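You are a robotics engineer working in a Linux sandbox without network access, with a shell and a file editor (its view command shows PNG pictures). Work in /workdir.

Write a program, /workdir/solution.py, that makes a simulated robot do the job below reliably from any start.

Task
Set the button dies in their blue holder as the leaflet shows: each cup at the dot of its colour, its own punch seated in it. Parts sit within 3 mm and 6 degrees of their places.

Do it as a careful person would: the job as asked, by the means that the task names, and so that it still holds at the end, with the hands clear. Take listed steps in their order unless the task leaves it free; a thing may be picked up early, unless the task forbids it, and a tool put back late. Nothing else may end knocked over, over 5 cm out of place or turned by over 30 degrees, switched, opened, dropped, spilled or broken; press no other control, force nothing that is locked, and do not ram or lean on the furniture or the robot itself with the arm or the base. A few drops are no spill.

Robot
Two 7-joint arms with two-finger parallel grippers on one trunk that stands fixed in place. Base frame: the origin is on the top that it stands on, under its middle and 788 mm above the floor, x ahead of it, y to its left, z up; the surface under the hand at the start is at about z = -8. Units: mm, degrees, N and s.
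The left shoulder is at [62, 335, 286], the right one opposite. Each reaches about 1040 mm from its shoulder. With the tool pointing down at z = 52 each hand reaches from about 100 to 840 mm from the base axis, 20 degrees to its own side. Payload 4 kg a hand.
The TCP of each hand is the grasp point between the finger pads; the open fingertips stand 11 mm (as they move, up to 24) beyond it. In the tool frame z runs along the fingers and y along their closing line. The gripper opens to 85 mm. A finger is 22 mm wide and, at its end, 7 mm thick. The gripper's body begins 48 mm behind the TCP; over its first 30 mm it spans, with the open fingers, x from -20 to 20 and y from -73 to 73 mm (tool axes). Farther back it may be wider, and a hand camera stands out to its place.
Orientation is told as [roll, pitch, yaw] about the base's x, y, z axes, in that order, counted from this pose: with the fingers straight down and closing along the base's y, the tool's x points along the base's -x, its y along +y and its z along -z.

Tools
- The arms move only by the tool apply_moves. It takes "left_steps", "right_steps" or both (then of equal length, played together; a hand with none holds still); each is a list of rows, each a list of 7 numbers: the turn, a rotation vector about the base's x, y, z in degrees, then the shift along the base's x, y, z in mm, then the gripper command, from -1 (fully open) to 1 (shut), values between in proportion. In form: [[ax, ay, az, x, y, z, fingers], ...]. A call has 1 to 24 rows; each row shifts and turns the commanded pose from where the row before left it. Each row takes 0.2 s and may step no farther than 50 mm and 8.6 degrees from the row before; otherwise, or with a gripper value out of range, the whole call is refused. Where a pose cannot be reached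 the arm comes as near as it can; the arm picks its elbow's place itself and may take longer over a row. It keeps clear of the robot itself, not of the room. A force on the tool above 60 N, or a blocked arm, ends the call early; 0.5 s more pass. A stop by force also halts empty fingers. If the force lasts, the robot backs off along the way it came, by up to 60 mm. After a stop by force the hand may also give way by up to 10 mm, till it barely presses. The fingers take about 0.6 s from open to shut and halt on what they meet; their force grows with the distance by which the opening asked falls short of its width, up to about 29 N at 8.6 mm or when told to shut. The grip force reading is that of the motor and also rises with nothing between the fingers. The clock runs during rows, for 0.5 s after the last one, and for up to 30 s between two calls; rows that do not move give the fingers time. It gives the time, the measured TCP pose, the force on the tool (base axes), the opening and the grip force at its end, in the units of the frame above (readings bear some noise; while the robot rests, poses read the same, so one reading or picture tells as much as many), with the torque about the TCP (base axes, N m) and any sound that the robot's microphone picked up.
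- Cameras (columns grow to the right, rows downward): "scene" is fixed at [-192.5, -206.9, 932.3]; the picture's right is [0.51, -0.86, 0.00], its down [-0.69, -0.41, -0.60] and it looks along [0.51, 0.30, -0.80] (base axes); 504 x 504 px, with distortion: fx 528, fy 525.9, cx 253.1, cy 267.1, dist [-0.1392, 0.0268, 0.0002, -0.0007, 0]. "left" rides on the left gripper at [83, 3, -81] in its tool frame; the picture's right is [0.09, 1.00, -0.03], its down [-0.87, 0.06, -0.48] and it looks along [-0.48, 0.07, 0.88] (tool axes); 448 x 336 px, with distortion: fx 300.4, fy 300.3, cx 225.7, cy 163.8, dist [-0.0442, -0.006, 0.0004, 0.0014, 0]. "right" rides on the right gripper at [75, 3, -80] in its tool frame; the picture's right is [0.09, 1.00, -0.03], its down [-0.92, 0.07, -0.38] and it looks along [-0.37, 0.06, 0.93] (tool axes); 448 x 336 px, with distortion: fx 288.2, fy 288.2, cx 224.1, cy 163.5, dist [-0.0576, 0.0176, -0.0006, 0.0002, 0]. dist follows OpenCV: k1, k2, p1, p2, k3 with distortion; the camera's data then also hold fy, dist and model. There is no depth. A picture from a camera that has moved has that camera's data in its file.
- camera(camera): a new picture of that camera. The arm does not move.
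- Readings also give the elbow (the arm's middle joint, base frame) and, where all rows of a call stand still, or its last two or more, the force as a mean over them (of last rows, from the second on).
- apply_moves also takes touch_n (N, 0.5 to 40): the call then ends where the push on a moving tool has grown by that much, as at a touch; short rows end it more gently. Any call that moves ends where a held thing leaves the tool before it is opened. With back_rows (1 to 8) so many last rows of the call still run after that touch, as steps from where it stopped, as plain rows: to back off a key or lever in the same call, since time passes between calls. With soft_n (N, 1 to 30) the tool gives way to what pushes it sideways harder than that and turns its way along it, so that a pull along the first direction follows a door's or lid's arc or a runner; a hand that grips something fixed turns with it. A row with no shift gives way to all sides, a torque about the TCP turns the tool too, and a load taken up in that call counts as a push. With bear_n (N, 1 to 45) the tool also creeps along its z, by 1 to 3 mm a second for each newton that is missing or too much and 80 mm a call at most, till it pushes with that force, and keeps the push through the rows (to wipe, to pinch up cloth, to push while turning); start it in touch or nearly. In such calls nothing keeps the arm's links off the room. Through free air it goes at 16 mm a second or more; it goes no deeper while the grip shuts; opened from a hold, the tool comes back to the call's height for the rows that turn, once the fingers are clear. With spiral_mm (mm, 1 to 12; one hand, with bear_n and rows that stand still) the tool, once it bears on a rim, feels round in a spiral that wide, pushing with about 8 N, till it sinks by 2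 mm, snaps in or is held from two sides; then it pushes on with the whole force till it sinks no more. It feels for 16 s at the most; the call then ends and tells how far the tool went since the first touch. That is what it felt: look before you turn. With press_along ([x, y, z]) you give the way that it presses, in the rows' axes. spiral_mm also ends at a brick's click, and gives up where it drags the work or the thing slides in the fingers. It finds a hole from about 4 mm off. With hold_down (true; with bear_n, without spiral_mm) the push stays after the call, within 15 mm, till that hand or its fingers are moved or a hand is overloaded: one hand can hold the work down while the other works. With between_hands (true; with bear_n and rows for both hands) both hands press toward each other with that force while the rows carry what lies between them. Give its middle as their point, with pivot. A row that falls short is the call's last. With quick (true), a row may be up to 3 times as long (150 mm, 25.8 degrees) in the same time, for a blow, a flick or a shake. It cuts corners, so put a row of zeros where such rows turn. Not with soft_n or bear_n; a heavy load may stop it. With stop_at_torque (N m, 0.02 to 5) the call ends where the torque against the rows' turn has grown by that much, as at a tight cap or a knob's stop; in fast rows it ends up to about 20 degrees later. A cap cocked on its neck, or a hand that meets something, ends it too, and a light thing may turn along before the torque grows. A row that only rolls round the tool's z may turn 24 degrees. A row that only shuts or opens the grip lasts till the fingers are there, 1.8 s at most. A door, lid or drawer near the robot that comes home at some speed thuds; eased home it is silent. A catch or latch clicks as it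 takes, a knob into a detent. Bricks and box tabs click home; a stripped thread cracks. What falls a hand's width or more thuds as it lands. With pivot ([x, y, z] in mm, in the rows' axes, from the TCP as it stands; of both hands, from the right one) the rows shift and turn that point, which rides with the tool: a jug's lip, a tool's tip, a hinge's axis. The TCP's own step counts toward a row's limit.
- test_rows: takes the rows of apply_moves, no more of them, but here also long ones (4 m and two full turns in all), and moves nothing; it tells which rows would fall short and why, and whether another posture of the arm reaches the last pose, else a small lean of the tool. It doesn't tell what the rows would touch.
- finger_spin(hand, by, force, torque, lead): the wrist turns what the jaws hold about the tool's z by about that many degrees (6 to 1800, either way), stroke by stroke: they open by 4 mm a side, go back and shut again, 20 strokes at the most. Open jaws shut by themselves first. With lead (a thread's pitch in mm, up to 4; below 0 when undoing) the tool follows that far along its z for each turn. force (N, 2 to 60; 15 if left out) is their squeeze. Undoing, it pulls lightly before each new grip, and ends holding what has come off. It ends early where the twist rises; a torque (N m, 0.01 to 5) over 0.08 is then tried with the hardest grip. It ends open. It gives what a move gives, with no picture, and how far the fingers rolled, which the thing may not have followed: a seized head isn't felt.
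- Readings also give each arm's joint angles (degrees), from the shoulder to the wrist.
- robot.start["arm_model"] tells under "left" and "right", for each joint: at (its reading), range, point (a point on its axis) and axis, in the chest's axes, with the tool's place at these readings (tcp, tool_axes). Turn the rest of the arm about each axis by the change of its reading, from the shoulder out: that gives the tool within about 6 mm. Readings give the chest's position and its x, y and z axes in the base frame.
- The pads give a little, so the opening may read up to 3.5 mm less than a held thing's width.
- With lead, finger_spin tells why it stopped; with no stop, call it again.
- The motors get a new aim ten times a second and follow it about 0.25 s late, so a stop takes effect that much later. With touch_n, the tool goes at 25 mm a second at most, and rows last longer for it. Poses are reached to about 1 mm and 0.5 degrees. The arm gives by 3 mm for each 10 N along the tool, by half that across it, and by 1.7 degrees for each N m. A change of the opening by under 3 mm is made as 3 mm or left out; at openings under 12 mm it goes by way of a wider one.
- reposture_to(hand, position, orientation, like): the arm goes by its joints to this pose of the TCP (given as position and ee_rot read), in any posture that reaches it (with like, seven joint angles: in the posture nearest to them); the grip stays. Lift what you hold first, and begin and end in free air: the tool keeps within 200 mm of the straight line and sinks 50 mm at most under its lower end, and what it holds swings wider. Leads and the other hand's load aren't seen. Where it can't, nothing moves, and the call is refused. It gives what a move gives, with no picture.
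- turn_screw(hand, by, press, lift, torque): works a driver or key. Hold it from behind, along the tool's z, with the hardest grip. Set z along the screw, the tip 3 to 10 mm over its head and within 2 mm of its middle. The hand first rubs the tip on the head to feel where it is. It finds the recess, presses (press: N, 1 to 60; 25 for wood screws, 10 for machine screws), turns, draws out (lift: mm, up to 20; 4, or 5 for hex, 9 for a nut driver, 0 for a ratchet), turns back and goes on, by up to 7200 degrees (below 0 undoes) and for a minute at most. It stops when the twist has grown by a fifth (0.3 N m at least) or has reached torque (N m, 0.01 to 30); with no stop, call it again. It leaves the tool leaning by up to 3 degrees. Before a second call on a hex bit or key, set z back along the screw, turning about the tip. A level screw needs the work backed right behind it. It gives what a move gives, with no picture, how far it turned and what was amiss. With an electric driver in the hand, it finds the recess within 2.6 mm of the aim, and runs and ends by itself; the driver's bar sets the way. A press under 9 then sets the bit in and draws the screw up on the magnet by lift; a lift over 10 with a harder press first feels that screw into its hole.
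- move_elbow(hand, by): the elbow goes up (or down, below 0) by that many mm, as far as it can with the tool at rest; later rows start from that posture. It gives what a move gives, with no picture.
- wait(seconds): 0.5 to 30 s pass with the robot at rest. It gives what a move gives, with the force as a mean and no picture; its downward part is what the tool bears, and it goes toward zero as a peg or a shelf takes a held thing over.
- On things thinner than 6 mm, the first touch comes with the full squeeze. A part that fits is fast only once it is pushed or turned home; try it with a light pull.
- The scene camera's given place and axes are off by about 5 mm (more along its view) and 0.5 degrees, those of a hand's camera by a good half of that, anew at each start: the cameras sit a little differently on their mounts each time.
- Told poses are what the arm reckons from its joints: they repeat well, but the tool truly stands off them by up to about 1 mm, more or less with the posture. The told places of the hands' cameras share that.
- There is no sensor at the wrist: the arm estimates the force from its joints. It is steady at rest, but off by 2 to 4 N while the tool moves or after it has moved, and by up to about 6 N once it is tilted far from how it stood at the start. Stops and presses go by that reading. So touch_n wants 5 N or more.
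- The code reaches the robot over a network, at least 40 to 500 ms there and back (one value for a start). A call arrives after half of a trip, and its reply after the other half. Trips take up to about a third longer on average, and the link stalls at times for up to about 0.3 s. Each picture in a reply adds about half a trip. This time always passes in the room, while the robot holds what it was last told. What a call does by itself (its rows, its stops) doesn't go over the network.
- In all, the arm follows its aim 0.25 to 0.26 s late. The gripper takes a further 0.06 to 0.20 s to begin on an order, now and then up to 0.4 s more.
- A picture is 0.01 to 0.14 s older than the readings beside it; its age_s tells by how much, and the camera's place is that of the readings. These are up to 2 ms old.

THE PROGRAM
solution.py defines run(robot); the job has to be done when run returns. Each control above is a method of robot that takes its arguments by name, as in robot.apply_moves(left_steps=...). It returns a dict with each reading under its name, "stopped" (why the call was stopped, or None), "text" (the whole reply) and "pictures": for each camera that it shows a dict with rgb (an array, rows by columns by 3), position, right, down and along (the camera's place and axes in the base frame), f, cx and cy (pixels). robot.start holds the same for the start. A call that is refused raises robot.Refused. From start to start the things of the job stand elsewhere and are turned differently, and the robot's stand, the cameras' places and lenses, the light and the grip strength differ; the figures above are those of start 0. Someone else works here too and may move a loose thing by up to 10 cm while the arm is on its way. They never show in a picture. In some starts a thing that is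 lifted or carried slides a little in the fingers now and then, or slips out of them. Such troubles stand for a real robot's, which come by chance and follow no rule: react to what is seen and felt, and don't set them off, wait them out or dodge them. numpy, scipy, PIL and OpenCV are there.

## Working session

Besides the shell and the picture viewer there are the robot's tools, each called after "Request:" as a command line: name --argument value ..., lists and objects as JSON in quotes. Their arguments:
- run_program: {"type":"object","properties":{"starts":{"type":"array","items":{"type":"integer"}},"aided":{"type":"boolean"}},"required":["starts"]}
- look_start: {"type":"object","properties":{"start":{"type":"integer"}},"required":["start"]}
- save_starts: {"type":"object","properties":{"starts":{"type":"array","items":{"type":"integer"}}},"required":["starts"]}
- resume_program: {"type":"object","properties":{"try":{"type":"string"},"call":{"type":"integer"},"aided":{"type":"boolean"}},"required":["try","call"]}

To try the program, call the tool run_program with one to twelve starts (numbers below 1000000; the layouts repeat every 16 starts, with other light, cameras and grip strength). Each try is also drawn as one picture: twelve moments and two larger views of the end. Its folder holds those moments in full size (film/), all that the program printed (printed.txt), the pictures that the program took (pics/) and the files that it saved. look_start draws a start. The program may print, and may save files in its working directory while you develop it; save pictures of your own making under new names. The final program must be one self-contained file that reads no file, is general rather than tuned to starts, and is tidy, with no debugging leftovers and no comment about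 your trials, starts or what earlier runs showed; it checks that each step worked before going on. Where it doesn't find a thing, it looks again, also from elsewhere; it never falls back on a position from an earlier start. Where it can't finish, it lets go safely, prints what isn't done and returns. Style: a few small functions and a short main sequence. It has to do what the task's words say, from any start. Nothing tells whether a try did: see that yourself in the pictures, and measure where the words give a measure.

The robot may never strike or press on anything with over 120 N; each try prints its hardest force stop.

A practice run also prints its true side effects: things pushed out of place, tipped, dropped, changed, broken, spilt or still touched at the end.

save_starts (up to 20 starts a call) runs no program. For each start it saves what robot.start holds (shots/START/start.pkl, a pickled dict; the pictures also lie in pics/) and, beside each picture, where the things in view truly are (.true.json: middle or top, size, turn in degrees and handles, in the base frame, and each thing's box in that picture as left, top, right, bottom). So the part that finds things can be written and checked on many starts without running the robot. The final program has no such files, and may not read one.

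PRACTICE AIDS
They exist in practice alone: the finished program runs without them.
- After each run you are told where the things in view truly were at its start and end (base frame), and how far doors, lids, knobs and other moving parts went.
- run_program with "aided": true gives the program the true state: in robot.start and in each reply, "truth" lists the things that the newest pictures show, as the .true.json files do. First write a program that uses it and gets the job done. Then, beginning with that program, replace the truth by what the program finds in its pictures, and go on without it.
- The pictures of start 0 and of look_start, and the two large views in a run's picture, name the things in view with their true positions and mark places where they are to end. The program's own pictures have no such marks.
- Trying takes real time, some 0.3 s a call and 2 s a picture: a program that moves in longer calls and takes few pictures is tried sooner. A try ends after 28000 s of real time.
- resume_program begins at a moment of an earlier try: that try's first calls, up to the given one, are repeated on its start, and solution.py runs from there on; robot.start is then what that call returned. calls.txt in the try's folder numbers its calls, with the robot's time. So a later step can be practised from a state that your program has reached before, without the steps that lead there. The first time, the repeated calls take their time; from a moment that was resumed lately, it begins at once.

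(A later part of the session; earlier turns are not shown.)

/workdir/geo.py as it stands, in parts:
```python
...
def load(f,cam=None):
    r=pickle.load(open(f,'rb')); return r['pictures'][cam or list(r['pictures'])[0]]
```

```bash
cd /workdir && sed -n 460,900p sol.py
```

```text
    def joints(self):
        """A point and the axis of each joint as the arm stands."""
        rot, shift, joints = Rot.identity(), self.chest, []
        for angle, point, axis in zip(self.read("joint angles") - self.model["at"], self.model["point"], self.model["axis"]):
            joints.append((shift + rot.apply(point), rot.apply(axis)))
            rot = rot * Rot.from_rotvec(angle * np.array(axis), degrees=True)
            shift = joints[-1][0] - rot.apply(point)
        return np.array(joints)

    def pose(self):
        told = Pose(self.read("position"), Rot.from_euler("xyz", self.read("ee_rot"), degrees=True))
        return Pose(offset_pose(told, self.joints(), self.errors[6:]).position, told.rot)

    def drift(self):
        return self.pose().position - self.read("position")

    def view(self):
        return View(self.robot.camera(camera=self.side)["pictures"][self.side], self.joints(), self.errors, self.white)

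    def adopt(self, errors, white):
        drift, self.errors, self.white = self.drift(), errors, self.white * white
        self.aim = Pose(self.aim.position + self.drift() - drift, self.aim.rot)

    def twist(self, position, rot):
        """The hand's turn from the middle of the last joint's range."""
        return (yaw_of(rot) - bearing(position - self.shoulder)) % 360 - 180

    def trace(self, stops, step, swing=6.8):
        """Small steps from the commanded pose through the stops, never past the last joint's end."""
        marks = [np.r_[position, lean_to(rot.apply(UP)), self.twist(position, rot) + 180 + bearing(position - self.shoulder)]
                 for position, rot in [self.aim, *stops]]
        legs = [np.linspace(a, b, int(max(norm((b - a)[:3]) / step, norm((b - a)[3:]) / swing)) + 2)[1:]
                for a, b in pairwise(marks)]
        path = np.vstack([marks[0], *legs])
        return Pose(path[:, :3], turn(path[:, 6], path[:, 3:6]))

    def rows(self, path):
        turns = (path.rot[1:] * path.rot[:-1].inv()).as_rotvec(degrees=True)
        return np.c_[turns, np.diff(path.position, axis=0), np.full(len(turns), 1 - self.asked / 42.5)].tolist()

    def reaches(self, stops):
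        return "short" not in self.robot.test_rows(**{f"{self.side}_steps": self.rows(self.trace(stops, 500, 45))})["text"]

    def play(self, rows, **options):
        """Run rows; False if they were stopped."""
        self.reply = self.robot.apply_moves(**{f"{self.side}_steps": rows}, **options)
        if self.reply["stopped"]:
            self.aim = self.pose()
        if self.load and self.read("opening") < 5:
            self.load.place, self.load.seen, self.load, self.aim = self.read("position"), False, None, self.pose()
            raise Trouble("it slipped out of the fingers")
        return not self.reply["stopped"]

    def go(self, *stops, step=45, **options):
        """Move through the stops; False if the hand did not get to the last one."""
        rows, drift = self.rows(self.trace(stops, step)), self.drift()
        played = all(self.play(rows[i:i + 24], **options) for i in range(0, len(rows), 24))
        now, goal = self.pose(), Pose(stops[-1][0] + self.drift() - drift, stops[-1][1])
        there = played and norm(now.position - goal.position) < 3 and (now.rot * goal.rot.inv()).magnitude() < 0.04
        self.aim = goal if there else now
        return there

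    def shift(self, by, **options):
        return self.go((self.aim.position + by, self.aim.rot), **options)

    def jaws(self, opening):
        self.asked = opening
        self.play([[0] * 6 + [1 - opening / 42.5]])

    def gaps(self, bench, poses, opening, but=None):
        """For each thing in the way and each of the poses, the room that the hand leaves."""
        fingers = finger_balls(np.broadcast_to(opening, len(poses.position)))
        balls = np.concatenate([fingers, np.broadcast_to(self.body, (len(fingers), *self.body.shape))], 1)
        points = poses.position[:, None] + balls[..., :3] @ poses.rot.inv().as_matrix()
        return (bench.gaps(points, but) - balls[..., 3]).min(2)

    def strain(self, bench, poses, opening, but=None):
        """How awkward each of the poses is: infinite where it is out of reach or the hand has no room."""
        back = poses.rot.apply(UP)
        stretch = norm(poses.position + WRIST * back + 40 * UP - self.shoulder)
        able = (abs(stretch - 485) < 220) & (abs(self.twist(*poses)) < 150) & (tilt(back) < 62)
        strain = np.where(able, abs((yaw_of(poses.rot) - bench.yaw - 90 * self.own_side + 180) % 360 - 180) / 30, np.inf)
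        if able.any():
            gaps = self.gaps(bench, Pose(poses.position[able], poses.rot[able]), opening[able], but)
            strain[able] += np.where(gaps.min(0) > 2, (8 - gaps).clip(0).sum(0), np.inf)
        return strain + tilt(back) / 5

    def room(self, bench, path, height):
        """The room that the hand and its load leave to each thing along a path raised to a height."""
        path = raised(path, height)
        room = self.gaps(bench, path, max(self.asked, self.read("opening")), self.load).min(1)
        if self.load:
            load = path.position[:, None] + self.hull @ path.rot.inv().as_matrix()
            room = np.minimum(room, bench.gaps(load, self.load).min((1, 2)))
        return room

    def travel(self, bench, *stops, step=45):
        """Rise just high enough and pass through or over the stops; False if they are out of reach."""
        path, heights = self.trace(stops, 8), bench.origin[2] + np.arange(30, 200, 5)
        wanted = np.minimum(14, self.room(bench, path, heights[-1]) - 1)
        height = next(height for height in heights if (self.room(bench, path, height) > wanted).all())
        stops = [raised(stop, height) for stop in stops]
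        risen = height < self.aim.position[2] + 1 or self.go(raised(self.aim, height), step=step)
        there = risen and self.go(*stops, step=step)
        if not there and self.reply["stopped"]:
            raise Trouble("the arm was stopped on its way")
        return there

    def look(self, bench, target, yaw, distance, lean=(0, 0, 0)):
        """A view of the target from about this yaw, distance and lean of the hand, as far as reach and room allow."""
        changes = np.array(list(product((0, -20, 20, -45, 45), (0, 25, 60), *[range(-30, 31, 6)] * 2, [0])))
        rots = turn(yaw + changes[:, 0], lean + changes[:, 2:])
        poses = Pose(target - rots.apply(self.eye + (distance + changes[:, 1:2]) * self.gaze), rots)
        stretch = norm(poses.position + WRIST * rots.apply(UP) - self.shoulder)
        costs = norm(changes * [0.7, 0.3, 1, 1, 0]) + (abs(stretch - 485) - 205).clip(0)
        costs += 3 * (abs(self.twist(*poses)) - 160).clip(0)
        if bench:
            costs += 5 * (25 - self.gaps(bench, poses, 85).min(0)).clip(0)
        pose = Pose(poses.position[costs.argmin()], rots[int(costs.argmin())])
        if bench:
            self.travel(bench, pose)
        else:
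            self.go(pose)
        return self.view()

    def look_around(self, bench, target, distance):
        """Views of the target from three sides."""
        self.asked, yaw = 85, bench.yaw + 90 * self.own_side
        return [self.look(bench, target, yaw, distance, 42 * heading(yaw + 90)),
                self.look(bench, target, yaw, distance),
                self.look(bench, target, bench.yaw, distance, -8 * heading(bench.yaw + 90))]

    def park(self):
        """Go up and out to its own side."""
        self.shift(max(0, 300 - self.aim.position[2]) * UP)
        stops = [Pose(np.array([330, y * self.own_side, z]), turn(yaw * self.own_side))
                 for y, z, yaw in ((150, 330, 120), (550, 420, 180))]
        self.go(*stops[int(self.aim.position[1] * self.own_side > 150):])


# Finding

def find_holder(arm, bench=None):
    """The holder's dots and their colours, looked for from several places."""
    height = bench.origin[2] if bench else BOARD_SIZE[2] + HOLDER_SIZE[2] - 8
    for x, y in ((270, 40), (330, 40), (210, 40), (270, 170), (270, -100)):
        centre = np.array([x, y, height])
        view = arm.look(bench, centre, 0, 330)
        dots = find_dots(view, centre)
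        if dots is not None:
            return view, dots
    raise Trouble("the holder is not to be seen")


def measure_holder(arm, tries=3):
    """Measure the holder's dots from several sides, and the arm's errors by them. Gives the dots and their colours."""
    view, dots = find_holder(arm)
    rough = Bench(dots, dot_colours(view, dots))
    views = [view, *arm.look_around(rough, rough.spot(0, 30 * arm.own_side), 270),
             *arm.look_around(rough, rough.spot(0, -60 * arm.own_side, 15), 170)]
    try:
        errors, dots = calibrate(views, dots)
    except Trouble:
        if tries > 1:
            return measure_holder(arm, tries - 1)
        raise
    arm.adopt(errors, label_white(views, dots))
    return dots, rough.colours


def survey(arm, bench, kind):
    """Find the loose dies of one kind where they stand beside the holder."""
    field = bench.spot(0, FIELD[kind])
    views = arm.look_around(bench, field, 270)
    for die in bench.dies:
        if die.kind == kind:
            any(bench.note(die, views, fit) for fit in die.search(views, bench.spots(field), UP[None]))


def find_die(arm, bench, die):
    """Find a die, standing or fallen: where it was last, else all over the bench. Close views have to confirm it."""
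    fallen = np.array([turn(0, lean * heading(way)).apply(UP) for lean, step in ((30, 40), (58, 20), (90, 18), (127, 24), (180, 360))
                       for way in range(0, 360, step)])
    elsewhere = [bench.spot(ahead, left) for ahead, left in product((0, -130), (-220, 0, 220))]
    for centre in [np.r_[die.place[:2], bench.origin[2]], *sorted(elsewhere, key=lambda spot: norm(spot - die.place))]:
        views = arm.look_around(bench, centre, 240)
        bench.follow_holder(views, centre)
        for axes in (UP[None], fallen):
            fit = next((fit for fit in die.search(views, bench.spots(centre), axes) if bench.note(die, views, fit)), None)
            if fit:
                close = arm.look_around(bench, fit.place, 170)
                if bench.note(die, close, die.fit(close, fit.place, fit.axis)):
                    return
    raise Trouble("it is not to be seen")


# Handling

def holds(die):
    """The ways in which the fingers can hold a die by one of its cylinders without meeting the others."""
    found = []
    pitches = [sign * pitch for pitch in (*range(5, 60, 5), *range(60, 181, 15)) for sign in (-1, 1)]
    for i, (radius, bottom, top) in enumerate(die.solids):
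        for pitch, aside in product([0] + pitches, (0, -5, 5)):
            rot = turn(0, pitch * LEFT)
            for station in np.arange(bottom + 0.7, top + 4, 2):
                tcp = station * UP + aside * AHEAD + PAD * rot.apply(UP)
                line = rot.inv().apply(np.arange(bottom, top, 0.5)[:, None] * UP - tcp)
                contact = 0.5 * ((abs(line[:, 0]) < 9.5) & (line[:, 2] > -23)).sum()
                balls = finger_balls(2 * radius)
                room = (solid_distance(tcp + rot.apply(balls[:, :3]), np.delete(die.solids, i, 0)) - balls[:, 3]).min()
                if contact > 6 and room > 2 and (aside == 0 or abs(pitch) > 25):
                    cost = 8 * (i > 0) + abs(aside) - 1.5 * min(contact, 15)
                    found += [Hold(cost + extra, pitch, tcp, 2 * radius, 2 * radius + play) for play, extra in ((18, 0), (8, 8))]
    return Hold(*map(np.array, zip(*found)))


class Options:
    """The hand's poses for every hold on a die at one place, at every spin about its axis, and their strains."""

    def __init__(self, arm, bench, die, ways, place, axis):
        self.spins = 24
        frames = turn(bearing(axis) + bench.yaw * (axis[2] == 1) + np.tile(np.arange(0, 360, 15), len(ways.cost)), lean_to(axis))
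        ways = Hold(*[np.repeat(column, self.spins, 0) for column in ways])
        self.poses = Pose(place + frames.apply(ways.tcp), frames * turn(0, ways.pitch[:, None] * LEFT))
        self.strains = arm.strain(bench, self.poses, ways.opening, die).reshape(-1, self.spins)
        self.arm, self.place, self.axis = arm, place, axis

    def best(self, hold):
        """The easiest pose for a hold if the arm reaches it. If not, it and its like are struck off."""
        i = int(hold * self.spins + self.strains[hold].argmin())
        pose = Pose(self.poses.position[i], self.poses.rot[i])
        if self.arm.reaches([(pose.position + 55 * UP, pose.rot), pose]):
            return pose
        self.strains[((self.poses.rot * pose.rot.inv()).magnitude() < 0.15).reshape(self.strains.shape)] = np.inf
        return None


def goals(arm, bench, die, ways):
    """Where to take a die, best first: to its seat, upright onto the board, or to lie so that it can be righted."""
    yield bench.seat(die), UP
    spots = bench.free_spots(die)
    for spot in spots[:3]:
        yield die.resting(spot, UP), UP
    righting = Hold(*[column[abs(ways.pitch) <= 40] for column in ways])
    for spot, way in product(spots, (70, 100, 45)):
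        axis = heading(bench.yaw + way * arm.own_side)
        if Options(arm, bench, die, righting, die.resting(spot, axis), axis).strains.min() < np.inf:
            yield die.resting(spot, axis), axis


def plan(arm, bench, die):
    """A hold, the hand's poses for taking the die and for putting it down, and the die's place and axis then."""
    ways = holds(die)
    start = Options(arm, bench, die, ways, die.place, die.axis)
    for goal in goals(arm, bench, die, ways):
        end = Options(arm, bench, die, ways, *goal)
        while (costs := ways.cost + start.strains.min(1) + end.strains.min(1)).min() < np.inf:
            take = start.best(costs.argmin())
            put = take and end.best(costs.argmin())
            if put:
                return Hold(*[column[costs.argmin()] for column in ways]), take, put, goal
        if start.strains.min() == np.inf:
            break
    raise Trouble("the fingers cannot get at it")


def pick(arm, bench, die, hold, pose):
    """See that the die is still there, and grip it."""
    offset = pose.position - die.place
    arm.asked = hold.opening
    if not arm.travel(bench, (pose.position + 60 * pose.rot.apply(UP), pose.rot)):
        raise Trouble("the arm does not reach it")
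    views = [arm.view()]
    if not bench.note(die, views, die.shift_fit(views, die.place, die.axis)):
        raise Trouble("it is not where it was")
    arm.go((die.place + offset + 30 * UP, pose.rot))
    if not arm.go((die.place + offset, pose.rot), step=5, touch_n=8) and norm(arm.aim.position - die.place - offset) > 3:
        raise Trouble("the fingers met something")
    arm.jaws(0)
    if abs(arm.read("opening") - hold.width) > 3.5:
        raise Trouble("the fingers did not get it")
    now = arm.pose()
    die.seated = False
    arm.load, arm.held = die, now.rot.inv().apply(die.place - now.position) * [1, 0, 1]
    arm.hull = arm.held + (now.rot.inv() * turn(0, lean_to(die.axis))).apply(die.outline)


def carry(arm, bench, pose):
    """Take the held die to over the pose, along the front of the holder rather than over the seated dies."""
    way = heading(bench.yaw + 90)
    first, last = [(stop.position - bench.origin) @ way / bench.scale for stop in (arm.aim, pose)]
    lane = [bench.spot(-62, left) for left in (np.clip(first, -150, 150), last)] if abs(first - last) > 30 else []
    if not arm.travel(bench, *[(spot - pose.rot.apply(arm.held), pose.rot) for spot in lane], pose, step=20):
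        raise Trouble("the arm does not reach its place")


def lower(arm, place):
    """Lower the held die onto a place until it touches; how far above the place it stopped."""
    goal = place - arm.aim.rot.apply(arm.held)
    arm.shift((goal - arm.aim.position) * [1, 1, 0], step=20)
    arm.go((goal - 5 * UP, arm.aim.rot), step=2.5, touch_n=6)
    return arm.pose().position[2] - goal[2]


def insert(arm, bench, die):
    """Put the held die into its seat; False if it will not go in."""
    for spiral in (3, 5):
        hover = arm.aim
        view = arm.view()
        if not bench.follow_holder([view], bench.seat(die)):
            bench.move_holder(find_holder(arm, bench)[1])
            arm.travel(bench, (bench.seat(die) - hover.rot.apply(arm.held), hover.rot), step=20)
            continue
        slides = np.arange(-2, 14, 0.5)
        now = arm.pose()
        slid = slides[die.match([view], now.position + now.rot.apply(arm.held) - slides[:, None] * UP, UP).argmax()]
        high = lower(arm, bench.seat(die))
        if high - slid > 4:
            arm.play([[0] * 6 + [1]] * 2, bear_n=8, spiral_mm=spiral, press_along=[0, 0, -1])
            arm.aim = arm.pose()
            arm.shift(-8 * UP, step=2, touch_n=5)
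            high = (arm.aim.position + arm.aim.rot.apply(arm.held) - bench.seat(die))[2]
        print('INSERT', die.name, 'slid', slid, 'high %.1f' % high)
        if high - slid <= 4:
            return True
        arm.go(hover, step=10)
    return False


def release(arm, opening):
    """Open the fingers and lift them clear."""
    arm.load = None
    arm.jaws(opening)
    arm.shift(55 * UP, step=15)


def move(arm, bench, die):
    """Take a die to its seat, or a step nearer to it, and see whether it is there."""
    hold, take, put, (place, axis) = plan(arm, bench, die)
    to_seat = norm(place - bench.seat(die)) < 1
    pick(arm, bench, die, hold, take)
    carry(arm, bench, put)
    if to_seat and insert(arm, bench, die):
        place = bench.seat(die)
    elif to_seat:
        raise Trouble("it will not go in")
    else:
        lower(arm, place)
    die.place, die.axis = place, axis
    release(arm, hold.opening)
    views = [arm.view()]
    if to_seat and bench.follow_holder(views, place):
        bench.note(die, views, die.shift_fit(views, bench.seat(die), UP))


def let_go(arm, bench):
    """After a trouble: put down what is still held, and lift the hand clear."""
    if arm.load:
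        die = arm.load
        try:
            for spot in bench.free_spots(die)[:1]:
                arm.travel(bench, (spot - arm.aim.rot.apply(arm.held), arm.aim.rot), step=20)
            die.place = bench.floor(arm.aim.position + arm.aim.rot.apply(arm.held))
            die.place = die.place + lower(arm, die.place) * UP
        except Trouble as trouble:
            print(f"{die.name}: {trouble}")
    release(arm, max(arm.asked, min(85, float(arm.read("opening")) + 12 * (arm.asked == 0))))


def set_die(arm, bench, die):
    for attempt in range(6):
        try:
            if attempt or not die.seen:
                find_die(arm, bench, die)
            if not die.seated:
                move(arm, bench, die)
        except Trouble as trouble:
            print(f"{die.name}: {trouble}")
            let_go(arm, bench)
        if die.seated:
            return


def check_holder(arm, bench, dies):
    """Look at the holder from three sides and see which of the dies are truly seated."""
    views = arm.look_around(bench, bench.holder().position + 30 * UP, 270)
    if not bench.follow_holder(views, bench.holder().position):
        bench.move_holder(find_holder(arm, bench)[1])
    for die in dies:
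        bench.note(die, views, die.fit(views, die.place, die.axis))


def set_dies(arm, bench, dies):
    """Seat the dies, those nearest to the front of the holder first, so that none is carried over another."""
    for _ in range(3):
        for die in sorted(dies, key=lambda die: norm(die.place - bench.spot(-62, 0.6 * FIELD[die.kind]))):
            if not die.seated:
                set_die(arm, bench, die)
        check_holder(arm, bench, dies)
        if all(die.seated for die in dies):
            break
    arm.park()


def run(robot):
    left, right = Arm(robot, "left"), Arm(robot, "right")
    left.park()
    bench = Bench(*measure_holder(right))
    cups, punches = bench.dies[:5], bench.dies[5:]
    survey(right, bench, "punch")
    survey(right, bench, "cup")
    bench.collars = [bench.floor(cup.place) for cup in cups if cup.seen]
    set_dies(right, bench, cups)
    left.go((np.array([320, 150, 330]), turn(60)))
    bench.move_holder(measure_holder(left)[0])
    survey(left, bench, "punch")
    set_dies(left, bench, [punch for cup, punch in zip(cups, punches) if cup.seated])
    missing = [die.name for die in bench.dies if not die.seated]
    print("Not seated: " + ", ".join(missing) if missing else "All cups and punches are seated.")
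```

```bash
cd /workdir && cat dev.py drop.py ed.py dump.py; ls runs
```

```text
# ---- development harness ----
import sys, pickle, time, traceback
np.set_printoptions(suppress=True, precision=1, linewidth=200)
LOG = []; T = {}; NOW = ['']
def _truth(r):
    t = r.get('truth')
    if t: T.update({k['name']: k for k in (t['things'] if isinstance(t, dict) else t)})
def _wrap(owner, name, after=None, before=None):
    f = getattr(owner, name) if owner else globals()[name]
    def g(*a, **k):
        if before: before(*a, **k)
        r = f(*a, **k)
        if after: after(r, *a, **k)
        return r
    if owner: setattr(owner, name, g)
    else: globals()[name] = g
def _view(s):
    r = s.robot.camera(camera=s.side); _truth(r)
    name = '/'.join(f.name for f in traceback.extract_stack()[-4:-1] if f.name not in ('g', 'look', 'look_around', 'move')) + ' ' + NOW[0]
    LOG.append(dict(name=name, side=s.side, pic=r['pictures'][s.side], truth=dict(T), fix=s.errors, joints=s.joints(), white=s.white, pos=s.pose().position, rot=s.pose().rot.as_matrix(), held=getattr(s, 'held', None), dots=B[0].dots if B else None, calls=N[0]))
    print('  pic', len(LOG) - 1, name); N[0] += 1
    return View(r['pictures'][s.side], s.joints(), s.errors, s.white)
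Arm.view = _view; B = []; N = [0]
def _played(ok, s, rows, **k):
    r = s.reply; N[0] += 1
    print('    ', s.side[0], 't', r['clock'], len(rows), k or '', s.read('position'), s.read('ee_rot'), 'F', s.read('force'), 'o', s.read('opening'), 'J', s.read('joint angles').astype(int), (r['stopped'] or '')[:110], [l[:120] for l in r['text'].split('\n') if 'sound' in l or 'reach' in l or 'heard' in l] or '')
_wrap(Arm, 'play', _played)
_wrap(Arm, 'go', lambda ok, s, *st, **k: ok or 'touch_n' in k or print('  SHORT', st[-1][0], s.read('position')))
_wrap(Arm, 'reaches', lambda ok, s, st: ok or print('  unreachable', st[-1][0], st[-1][1].as_euler('xyz', degrees=True)))
def _noted(ok, b, die, views, fit):
    t = T.get(die.name + ' die'); c = fit.place - fit.axis * b.scale * (17 if die.kind == 'cup' else 3.3)
    refit = Die.fit if len(views) > 1 else Die.shift_fit
    r = max((refit(o, views, fit.place, fit.axis).score, o.name) for o in b.dies if o is not die) if fit.score > .18 else (0, '')
    if ok or fit.score > .18 or len(views) == 1: print('  NOTE', die.name, len(views), 'ok' if ok else 'NO', 'seated' if die.seated else '', '%.2f rival %.2f %s' % (fit.score, *r), fit.place, 'tilt %.0f az %.0f' % (tilt(fit.axis), bearing(fit.axis)), 'offseat', fit.place - b.seat(die), t and ('err', c - t['centre'], 'truetilt', t['tilt']))
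_wrap(Bench, 'note', _noted)
_wrap(Bench, '__init__', lambda r, s, *a: B.insert(0, s))
_wrap(Bench, 'move_holder', None, lambda s, d: print('  holder', (d - s.dots)[[0, 4]].ravel()))
_wrap(Bench, 'follow_holder', lambda ok, *a: ok or print('  HOLDER NOT FOLLOWED'))
_wrap(None, 'calibrate', lambda r, *a: print('CAL', r[0], r[1][[0, 4]].ravel()))
_wrap(None, 'set_die', None, lambda a, b, d: (NOW.__setitem__(0, d.name), print('==', d.name, 'cpu %.0f' % time.process_time())))
_wrap(None, 'plan', lambda r, a, b, d: print('  PLAN', d.name, 'pitch', r[0].pitch, r[0].tcp, 'w %.1f %.1f' % r[0][3:], 'take', r[1].rot.as_euler('xyz', degrees=True), 'put', r[2].rot.as_euler('xyz', degrees=True), 'goal', r[3][0], r[3][1], 'SEAT' if norm(r[3][0] - b.seat(d)) < 1 else 'SPOT'))
_wrap(None, 'lower', lambda r, *a: print('  TOUCH %.1f' % r))
_run = run
def run(robot):
    out = sys.stdout; sys.stdout = open('out.txt', 'w', 1); _truth(robot.start)
    try: _run(robot)
    except BaseException: print(traceback.format_exc())
    finally:
        pickle.dump(LOG, open('log.pkl', 'wb')); sys.stdout = out
        print(''.join(l[:100] for l in open('out.txt') if not l.startswith((' ', '==', 'CAL', 'INSERT')))[-600:], 'cpu %.0f' % time.process_time())
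# ---- development only: drop dies on purpose to practise the recovery ----
_carry = carry; DROPPED = set(); RNG = []
def carry(arm, bench, pose):
    die = arm.load
    if not RNG: RNG.append(np.random.default_rng(int(abs(arm.robot.start['left_position'][0]) * 10)))
    rng = RNG[0]
    if die.name in DROPPED or DROPPED.add(die.name) or rng.random() > PDROP: return _carry(arm, bench, pose)
    go = arm.go
    def dropping(*stops, step=45, **k):
        if len(stops) == 1: return go(*stops, step=step, **k)
        arm.go = go
        path = arm.trace(stops, step); rows = arm.rows(path); n = rng.integers(1, len(rows) + 1); rows = rows[:n]
        a = rng.uniform(-60, 60); w = path.rot[int(n)].apply(heading(90 + a)) * 8
        rows += [[*w, 0, 0, 3, 1]] * int(rng.integers(1, 4) if die.kind == 'cup' else rng.integers(3, 7))
        o = 1 - (float(arm.read('opening')) + 14) / 42.5; v = rng.uniform(-8, 8, 2)
        rows += [[0, 0, 0, *v, 2, o]] * 2 + [[0, 0, 0, 0, 0, 5, o]] * 2
        arm.load = None
        for i in range(0, len(rows), 24): arm.play(np.array(rows[i:i + 24]).tolist())
        arm.load = die; print('DROP', die.name); arm.jaws(0)
    arm.go = dropping
    try: _carry(arm, bench, pose)
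    finally: arm.go = go
PDROP = 0.4
def sub(*pairs, f='/workdir/sol.py'):
    s=open(f).read()
    for a,b in zip(pairs[::2],pairs[1::2]):
        if isinstance(a,tuple):
            assert s.count(a[0])==1,(s.count(a[0]),a[0]);i=s.index(a[0]);j=s.index(a[1],i+1) if a[1] else len(s);s=s[:i]+b+s[j:]
        else:
            assert s.count(a)==1,(s.count(a),a);s=s.replace(a,b)
    open(f,'w').write(s)
import sys,pickle,cv2,numpy as np,re
# dump.py logfile regex out scale cols
L=pickle.load(open(sys.argv[1],'rb'));s=float(sys.argv[4]);cols=int(sys.argv[5])
ims=[]
for i,e in enumerate(L):
    if re.search(sys.argv[2],e['name']):
        im=cv2.resize(e['pic']['rgb'][...,::-1].copy(),None,fx=s,fy=s,interpolation=cv2.INTER_CUBIC)
        cv2.putText(im,'%d %s'%(i,e['name']),(5,15),0,.5,(0,0,255),1);ims.append(im)
h=max(i.shape[0] for i in ims); w=max(i.shape[1] for i in ims)
M=np.zeros(((len(ims)+cols-1)//cols*h,cols*w,3),np.uint8)
for k,i in enumerate(ims): M[k//cols*h:k//cols*h+i.shape[0],k%cols*w:k%cols*w+i.shape[1]]=i
cv2.imwrite(sys.argv[3],M)
003_start0
004_start0
005_start0
006_start2
006_start8
007_start18
007_start19
007_start20
007_start21
007_start25
007_start26
007_start27
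007_start28
008_start18
008_start2
009_start19
009_start2
010_start0
010_start19
010_start20
010_start21
```

```bash
cd /workdir && grep -n "DROP green cup" runs/010_start19/out.txt; n=$(grep -n "DROP green cup" runs/010_start19/out.txt | head -1 | cut -d: -f1); sed -n "$((n-25)),$((n+90))p" runs/010_start19/out.txt | cut -c1-260
```

```text
151:DROP green cup
     r t 286.9 6 {'touch_n': 8} [259.4 312.9  61.6] [ -0.2  -0.1 -85.4] F [-1.4  0.4  0.6] o 53.0 J [ 68  64 -14  44  13  71  16]  
     r t 288.3 1  [259.2 313.1  62.2] [ -0.1  -0.1 -85.4] F [-1.4  0.2  0.8] o 34.3 J [ 68  64 -14  44  13  71  16]  
     r t 289.6 2  [259.3 313.1  98.6] [ -0.2  -0.2 -85.3] F [ 2.5  0.1 -1.5] o 34.3 J [ 68  62 -14  42  12  76  16]  
     r t 294.4 20  [292.7  38.5  98.7] [ -0.2  -0.1 -85.3] F [-1.3 -0.6 -0.5] o 34.3 J [ 45  33 -17 104  13  43  24]  
  pic 32 set_die/insert blue cup
  holder [-0.4  0.7  0.  -0.6  0.6  0. ]
     r t 296.2 1  [292.6  40.   98.9] [ -0.1  -0.1 -85.3] F [-0.9 -0.8 -0.3] o 34.3 J [ 45  34 -17 104  13  43  24]  
     r t 300.1 15 {'touch_n': 6} [292.6  39.8  67.9] [ -0.1  -0.2 -85.3] F [-1.4 -2.5  1.7] o 34.3 J [ 46  37 -15 106  15  38  23] stopped in row 15 (right hand): the force on the tool changed by as much as was asked; the commanded pose now  
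  TOUCH 0.0
INSERT blue cup slid -0.5 high 0.0
     r t 301.5 1  [292.6  40.2  67.9] [ -0.1  -0.2 -85.3] F [-1.4 -1.5  1.7] o 53.0 J [ 46  37 -15 106  15  38  23]  
     r t 303.2 4  [292.3  41.1 124. ] [  0.   -0.1 -85.3] F [ 0.  -0.5 -1.6] o 53.0 J [ 45  31 -18 103  12  47  24]  
  pic 33 set_die blue cup
  holder [ 0.2 -0.3  0.  -0.2 -0.3  0. ]
  NOTE blue cup 1 ok seated 0.35 rival 0.23 red cup [293.5  38.6  58.1] tilt 0 az 0 offseat [0.2 0.6 0. ] ('err', array([ 0.5, -0.4,  0.4]), 'truetilt', 0)
== green cup cpu 105
  PLAN green cup pitch 0 [0.  0.  8.7] w 30.9 48.9 take [   0.     0.  -115.3] put [  0.    0.  -85.3] goal [288.9  90.9  58.1] [0. 0. 1.] SEAT
     r t 309.5 8  [195.9 342.7 121.3] [   0.     0.  -115.6] F [-1.3 -1.1 -1.2] o 49.3 J [ 76  63  -8  34   7  81 -16]  
  pic 34 set_die/pick green cup
  NOTE green cup 1 ok  0.40 rival 0.23 yellow cup [196.7 342.7  52.7] tilt 0 az 0 offseat [-92.2 251.7  -5.4] ('err', array([ 1.7, -0.3,  1. ]), 'truetilt', 0)
     r t 311.1 1  [196.3 343.6  93.7] [   0.     0.4 -115.5] F [ 0.8 -1.5 -1.3] o 49.3 J [ 76  64  -8  38   7  77 -16]  
     r t 313.2 6 {'touch_n': 8} [195.6 342.2  61. ] [   0.     0.1 -115.5] F [-0.5  0.6 -0.8] o 49.3 J [ 76  66  -8  40   7  73 -17]  
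     r t 314.6 1  [195.6 342.3  61.6] [   0.     0.2 -115.5] F [-0.5  0.5 -0.5] o 30.3 J [ 76  66  -8  40   7  73 -17]  
     r t 315.9 2  [195.8 342.2  99.3] [   0.     0.1 -115.5] F [ 1.1  1.8 -0.5] o 30.3 J [ 76  64  -8  37   7  78 -16]  
     r t 319.2 12  [211.  227.3 119.2] [ 11.5  11.  -84. ] F [-1.  -1.2 -2.5] o 43.9 J [ 72  38 -10  91  23  39  -1]  
DROP green cup
green cup: it slipped out of the fingers
     r t 321.9 1  [210.8 227.  118.6] [ 11.5  10.9 -84. ] F [-1.1 -1.3 -2.4] o 11.9 J [ 72  38 -10  91  23  39  -1]  
     r t 323.5 4  [210.7 227.  174.1] [ 11.5  10.9 -84. ] F [-0.1 -2.2 -4.3] o 11.9 J [ 71  34 -12  87  21  46   1]  
     r t 325.5 5  [213.2 133.3 146.1] [  0.4  42.  -85.4] F [ 0.8  2.5 -1.2] o 84.7 J [ 26  32 -40 129  21 -11  16]  
  pic 35 find_die green cup
     r t 328.6 7  [205.9 229.6 181. ] [  0.3   0.  -85.3] F [0.6 0.7 1.6] o 84.7 J [70 42 -9 67  7 70 14]  
  pic 36 find_die green cup
     r t 332.9 14  [202.7 222.8 180.9] [ 1.  -2.1  4.5] F [-0.5 -0.1 -1. ] o 84.7 J [ 60  43 -31  71  24  69  92]  
  pic 37 find_die green cup
  holder [-0.3  0.2  0.  -0.3  0.2  0. ]
  NOTE green cup 3 ok  0.22 rival 0.21 green punch [202.5 271.3  32.9] tilt 0 az 0 offseat [-86.1 180.2 -25.2] ('err', array([  3.5,  47.3, -14.8]), 'truetilt', 90)
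     r t 339.8 15  [206.5 195.5  99.6] [  0.3  42.2 -85.4] F [-0.2  0.4  2.4] o 84.7 J [ 37  42 -35 122   0 -15  36]  
  pic 38 find_die green cup
     r t 342.8 7  [210.  251.5 109.8] [ -5.5   0.5 -85.2] F [-0.8 -0.9  1.5] o 85.3 J [70 50 -5 64 -1 66 21]  
  pic 39 find_die green cup
     r t 347.2 14  [218.5 263.2 109.3] [ 7.  -2.3  4.5] F [-0.8  0.4  0.6] o 84.7 J [ 62  49 -24  73  23  54  94]  
  pic 40 find_die green cup
  NOTE green cup 3 ok  0.20 rival 0.20 black cup [202.8 271.3  32.1] tilt 0 az 0 offseat [-85.8 180.2 -26. ] ('err', array([  3.8,  47.3, -15.5]), 'truetilt', 90)
  PLAN green cup pitch 0 [ 0.   0.  12.7] w 30.9 48.9 take [  0.    0.  -85.3] put [  0.    0.  -85.3] goal [288.6  91.1  58.1] [0. 0. 1.] SEAT
     r t 356.3 14  [200.4 270.2 105. ] [  0.3  -0.1 -85.5] F [ 1.1  0.  -0.3] o 49.0 J [75 51 -2 62  2 65 16]  
  pic 41 set_die/pick green cup
  NOTE green cup 1 ok  0.22 rival 0.18 blue cup [202.5 271.8  32.1] tilt 0 az 0 offseat [-86.  180.7 -26. ] ('err', array([  3.5,  47.8, -15.5]), 'truetilt', 90)
     r t 358.7 1  [199.9 271.6  76. ] [  0.3   0.  -85.4] F [ 0.5 -0.1 -0.8] o 49.0 J [75 54 -2 64  2 61 16]  
     r t 360.8 6 {'touch_n': 8} [199.8 271.5  45.7] [  0.3  -0.1 -85.4] F [ 0.  -0.6 -0.2] o 49.0 J [75 56 -2 65  2 58 15]  
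     r t 362.7 1  [201.5 271.8  46.3] [  0.4   0.  -85.4] F [ 3.4  0.  -0.8] o 31.6 J [75 56 -2 65  2 58 16]  
     r t 364.7 3  [189.7 257.7  46.9] [ -0.9  -3.6 -84.6] F [ 1.1  1.2 -1. ] o 31.6 J [76 56 -3 63  3 63 15] stopped in row 3 (right hand): the arm was blocked; the commanded pose is now the measured one 
  SHORT [202.6 271.8 103.4] [189.7 257.7  46.9]
green cup: the arm was stopped on its way
     r t 366.7 3  [181.4 245.8  47.5] [ -1.7  -6.8 -84.1] F [-1.4  0.3 -0.8] o 31.6 J [76 57 -3 62  3 66 15] stopped in row 3 (right hand): the arm was blocked; the commanded pose is now the measured one 
  SHORT [191.1 258.   98.4] [181.4 245.8  47.5]
green cup: the arm was stopped on its way
     r t 368.1 1  [181.4 245.8  47.5] [ -1.6  -6.9 -84.1] F [-1.2  0.8 -1. ] o 43.9 J [76 57 -3 62  3 67 15]  
     r t 370.5 4  [181.5 246.1 102. ] [ -1.9  -7.1 -84. ] F [-0.7 -0.3  0.2] o 43.9 J [76 54 -4 59  3 74 15]  
     r t 373.2 8  [206.  177.8 145.2] [  0.   41.7 -85.1] F [ 0.1 -0.4  0.6] o 85.3 J [ 31  36 -41 123  -3  -7  39]  
  pic 42 find_die green cup
     r t 376.3 7  [213.6 274.1 179.7] [ -6.4   0.4 -85.3] F [ 0.3 -1.6 -1.5] o 85.3 J [69 51 -9 50  1 80 19]  
  pic 43 find_die green cup
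     r t 380.8 14  [209.  251.4 178.3] [6.8 3.5 5.3] F [-1.3 -1.  -0.7] o 85.3 J [ 57  45 -31  68  18  65  98]  
  pic 44 find_die green cup
  HOLDER NOT FOLLOWED
  NOTE green cup 3 NO  0.24 rival 0.25 green punch [182.  243.4  32.5] tilt 0 az 0 offseat [-106.6  152.3  -25.6] ('err', array([  4. ,  44.4, -15.2]), 'truetilt', 90)
  NOTE green cup 3 NO  0.22 rival 0.22 green punch [171.7 313.5  32.6] tilt 0 az 0 offseat [-116.9  222.4  -25.5] ('err', array([ -6.3, 114.5, -15.1]), 'truetilt', 90)
  NOTE green cup 3 ok  0.22 rival 0.19 black cup [171.6 313.5  32.5] tilt 0 az 0 offseat [-116.9  222.3  -25.6] ('err', array([ -6.4, 114.5, -15.2]), 'truetilt', 90)
     r t 390.3 15  [176.8 236.3  96.8] [ -0.2  42.  -85.3] F [ 0.1 -1.3  0.9] o 85.3 J [ 46  44 -33 117  -9 -14  40]  
  pic 45 find_die green cup
     r t 393.5 7  [193.3 293.4 104.4] [-11.2   4.9 -65.6] F [-0.4 -1.  -0.5] o 85.3 J [ 67  59 -12  50  -1  75  40]  
  pic 46 find_die green cup
     r t 397.8 14  [202.8 303.1 103.1] [15.4  3.5 25.3] F [-1.6 -0.2  1.1] o 85.3 J [ 55  55 -33  67  17  53 121]  
  pic 47 find_die green cup
  NOTE green cup 3 NO  0.20 rival 0.20 black cup [171.6 313.5  32.2] tilt 0 az 0 offseat [-117.   222.4  -25.9] ('err', array([ -6.4, 114.5, -15.5]), 'truetilt', 90)
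  NOTE green cup 3 ok  0.26 rival 0.25 green punch [182.6 243.7  13.4] tilt 177 az 27 offseat [-106.   152.5  -44.7] ('err', array([ 3.9, 44.3,  1.1]), 'truetilt', 90)
     r t 429.2 17  [177.7 165.1 103.3] [  7.2  41.3 -82.5] F [ 0.4 -1.9  0.4] o 85.3 J [ 42  39 -37 131 -18 -27  49]  
  pic 48 find_die green cup
     r t 432.1 6  [181.7 213.1  85.4] [  0.2   5.8 -85.1] F [ 1.1 -1.9  0.3] o 85.3 J [ 86  43  17  87 -18  46  33]  
  pic 49 find_die green cup
     r t 436.6 14  [198.6 233.9  88.3] [ 6.2 -2.9  4.9] F [-1.4 -0.4  0. ] o 85.3 J [ 73  44  -5  82   6  45 103]  
  pic 50 find_die green cup
  NOTE green cup 3 NO  0.21 rival 0.24 black punch [182.5 241.9  13.9] tilt 174 az -77 offseat [-106.1  150.8  -44.2] ('err', array([ 4.1, 44.7,  1.5]), 'truetilt', 90)
     r t 442.0 15  [269.8 217.  145.3] [  0.2  41.7 -84.9] F [-1.6 -1.6 -0.1] o 85.3 J [ 29  40 -39 111 -38   1  78]  
  pic 51 find_die green cup
     r t 445.0 6  [261.2 298.1 181.2] [  0.5   5.6 -85.1] F [-1.1 -1.6  1.3] o 85.3 J [74 50  8 52 -8 72 27]  
  pic 52 find_die green cup
     r t 449.8 14  [256.7 291.5 178.5] [ 6.3 -2.7  4.6] F [ 1.  -0.6  1.2] o 85.3 J [ 67  48 -11  57  10  68 106]  
  pic 53 find_die green cup
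  HOLDER NOT FOLLOWED
  NOTE green cup 3 NO  0.23 rival 0.24 green punch [237.3 287.7  32.4] tilt 0 az 0 offseat [-51.3 196.5 -25.7] ('err', array([ 59.3,  88.7, -15.3]), 'truetilt', 90)
  NOTE green cup 3 NO  0.23 rival 0.24 green punch [237.3 287.7  32.1] tilt 0 az 0 offseat [-51.2 196.6 -26. ] ('err', array([ 59.3,  88.7, -15.5]), 'truetilt', 90)
  NOTE green cup 3 NO  0.23 rival 0.24 green punch [237.3 287.6  32.3] tilt 0 az 0 offseat [-51.3 196.5 -25.8] ('err', array([ 59.3,  88.6, -15.3]), 'truetilt', 90)
  NOTE green cup 3 NO  0.19 rival 0.35 black cup [298.3 259.1  47.7] tilt 0 az 0 offseat [  9.7 168.  -10.4] ('err', array([120.3,  60.1,   0.1]), 'truetilt', 90)
  NOTE green cup 3 NO  0.18 rival 0.18 blue cup [304.1 256.6  37.4] tilt 0 az 0 offseat [ 15.5 165.5 -20.7] ('err', array([126.1,  57.6, -10.2]), 'truetilt', 90)
  NOTE green cup 3 NO  0.18 rival 0.18 blue cup [304.  256.8  37.6] tilt 0 az 0 offseat [ 15.4 165.7 -20.5] ('err', array([126. ,  57.8, -10.1]), 'truetilt', 90)
  NOTE green cup 3 ok  0.32 rival 0.26 yellow cup [158.6 324.7   3.2] tilt 149 az 141 offseat [-129.9  233.5  -54.9] ('err', array([-12.1, 119.9, -11.8]), 'truetilt', 90)
     r t 484.2 15  [161.1 232.2 101.2] [ -0.1  41.8 -85.4] F [-0.3 -1.5  1.3] o 85.3 J [ 43  45 -40 119 -26 -17  58]  
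  SHORT [163.6 235.4 101.2] [161.1 232.2 101.2]
  pic 54 find_die green cup
     r t 487.2 6  [190.8 294.1  91.5] [-11.7  18.4 -66.8] F [ 0.  -2.4 -0.4] o 85.3 J [ 61  53 -14  67 -12  55  52]  
  pic 55 find_die green cup
     r t 490.9 11  [165.9 267.6 123.5] [24.7  1.8  5.5] F [-0.3 -2.2 -1.3] o 85.3 J [ 59  40 -25  94  15  25  97]  
  pic 56 find_die green cup
     r t 495.3 14  [134.7 208.3 144.8] [  0.   41.9 -85. ] F [ 0.6 -0.8 -0.2] o 85.3 J [ 46  35 -38 123 -25 -13  49]  
  pic 57 find_die green cup
     r t 498.5 6  [192.4 278.6 189.7] [-23.5  13.4 -88. ] F [-1.6 -1.2 -0.3] o 85.3 J [ 54  49 -23  61 -10  68  28]  
  pic 58 find_die green cup
     r t 502.8 14  [164.6 261.9 195.1] [14.  14.6  6.8] F [-0.6 -0.9 -0.1] o 85.3 J [ 49  46 -42  72  13  60 100]  
  pic 59 find_die green cup
  HOLDER NOT FOLLOWED
  NOTE green cup 3 NO  0.25 rival 0.28 green punch [180.9 242.5  35.7] tilt 15 az -129 offseat [-107.7  151.4  -22.4] ('err', array([  5.8,  47. , -11.3]), 'truetilt', 90)
  NOTE green cup 3 NO  0.23 rival 0.28 green punch [181.7 243.2  33.2] tilt 0 az 0 offseat [-106.8  152.1  -24.9] ('err', array([  3.7,  44.2, -14.4]), 'truetilt', 90)
  NOTE green cup 3 NO  0.23 rival 0.28 green punch [181.8 243.2  33. ] tilt 0 az 0 offseat [-106.8  152.1  -25.1] ('err', array([  3.8,  44.2, -14.7]), 'truetilt', 90)
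  NOTE green cup 3 ok  0.22 rival 0.21 blue cup [171.5 313.1  32.9] tilt 0 az 0 offseat [-117.1  222.   -25.2] ('err', array([ -6.5, 114.1, -14.8]), 'truetilt', 90)
```

View /workdir/start0/pics/000_scene.png

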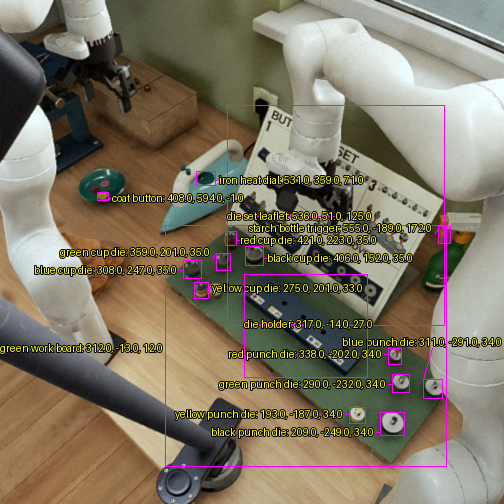

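```bash
cd /workdir && cat > dumpi.py <<'E'
import sys,pickle,cv2,numpy as np
L=pickle.load(open(sys.argv[1],'rb'));s=float(sys.argv[4]);cols=int(sys.argv[5])
ims=[]
for i in eval(sys.argv[2]):
    e=L[i]
    im=cv2.resize(e['pic']['rgb'][...,::-1].copy(),None,fx=s,fy=s,interpolation=cv2.INTER_CUBIC)
    cv2.putText(im,'%d %s'%(i,e['name']),(5,15),0,.5,(0,0,255),1);ims.append(im)
h=max(i.shape[0] for i in ims); w=max(i.shape[1] for i in ims)
M=np.zeros(((len(ims)+cols-1)//cols*h,cols*w,3),np.uint8)
for k,i in enumerate(ims): M[k//cols*h:k//cols*h+i.shape[0],k%cols*w:k%cols*w+i.shape[1]]=i
cv2.imwrite(sys.argv[3],M)
E
python dumpi.py runs/010_start19/log.pkl "range(35,41)" v/a.png 1.3 3
```

```text
(no output)
```

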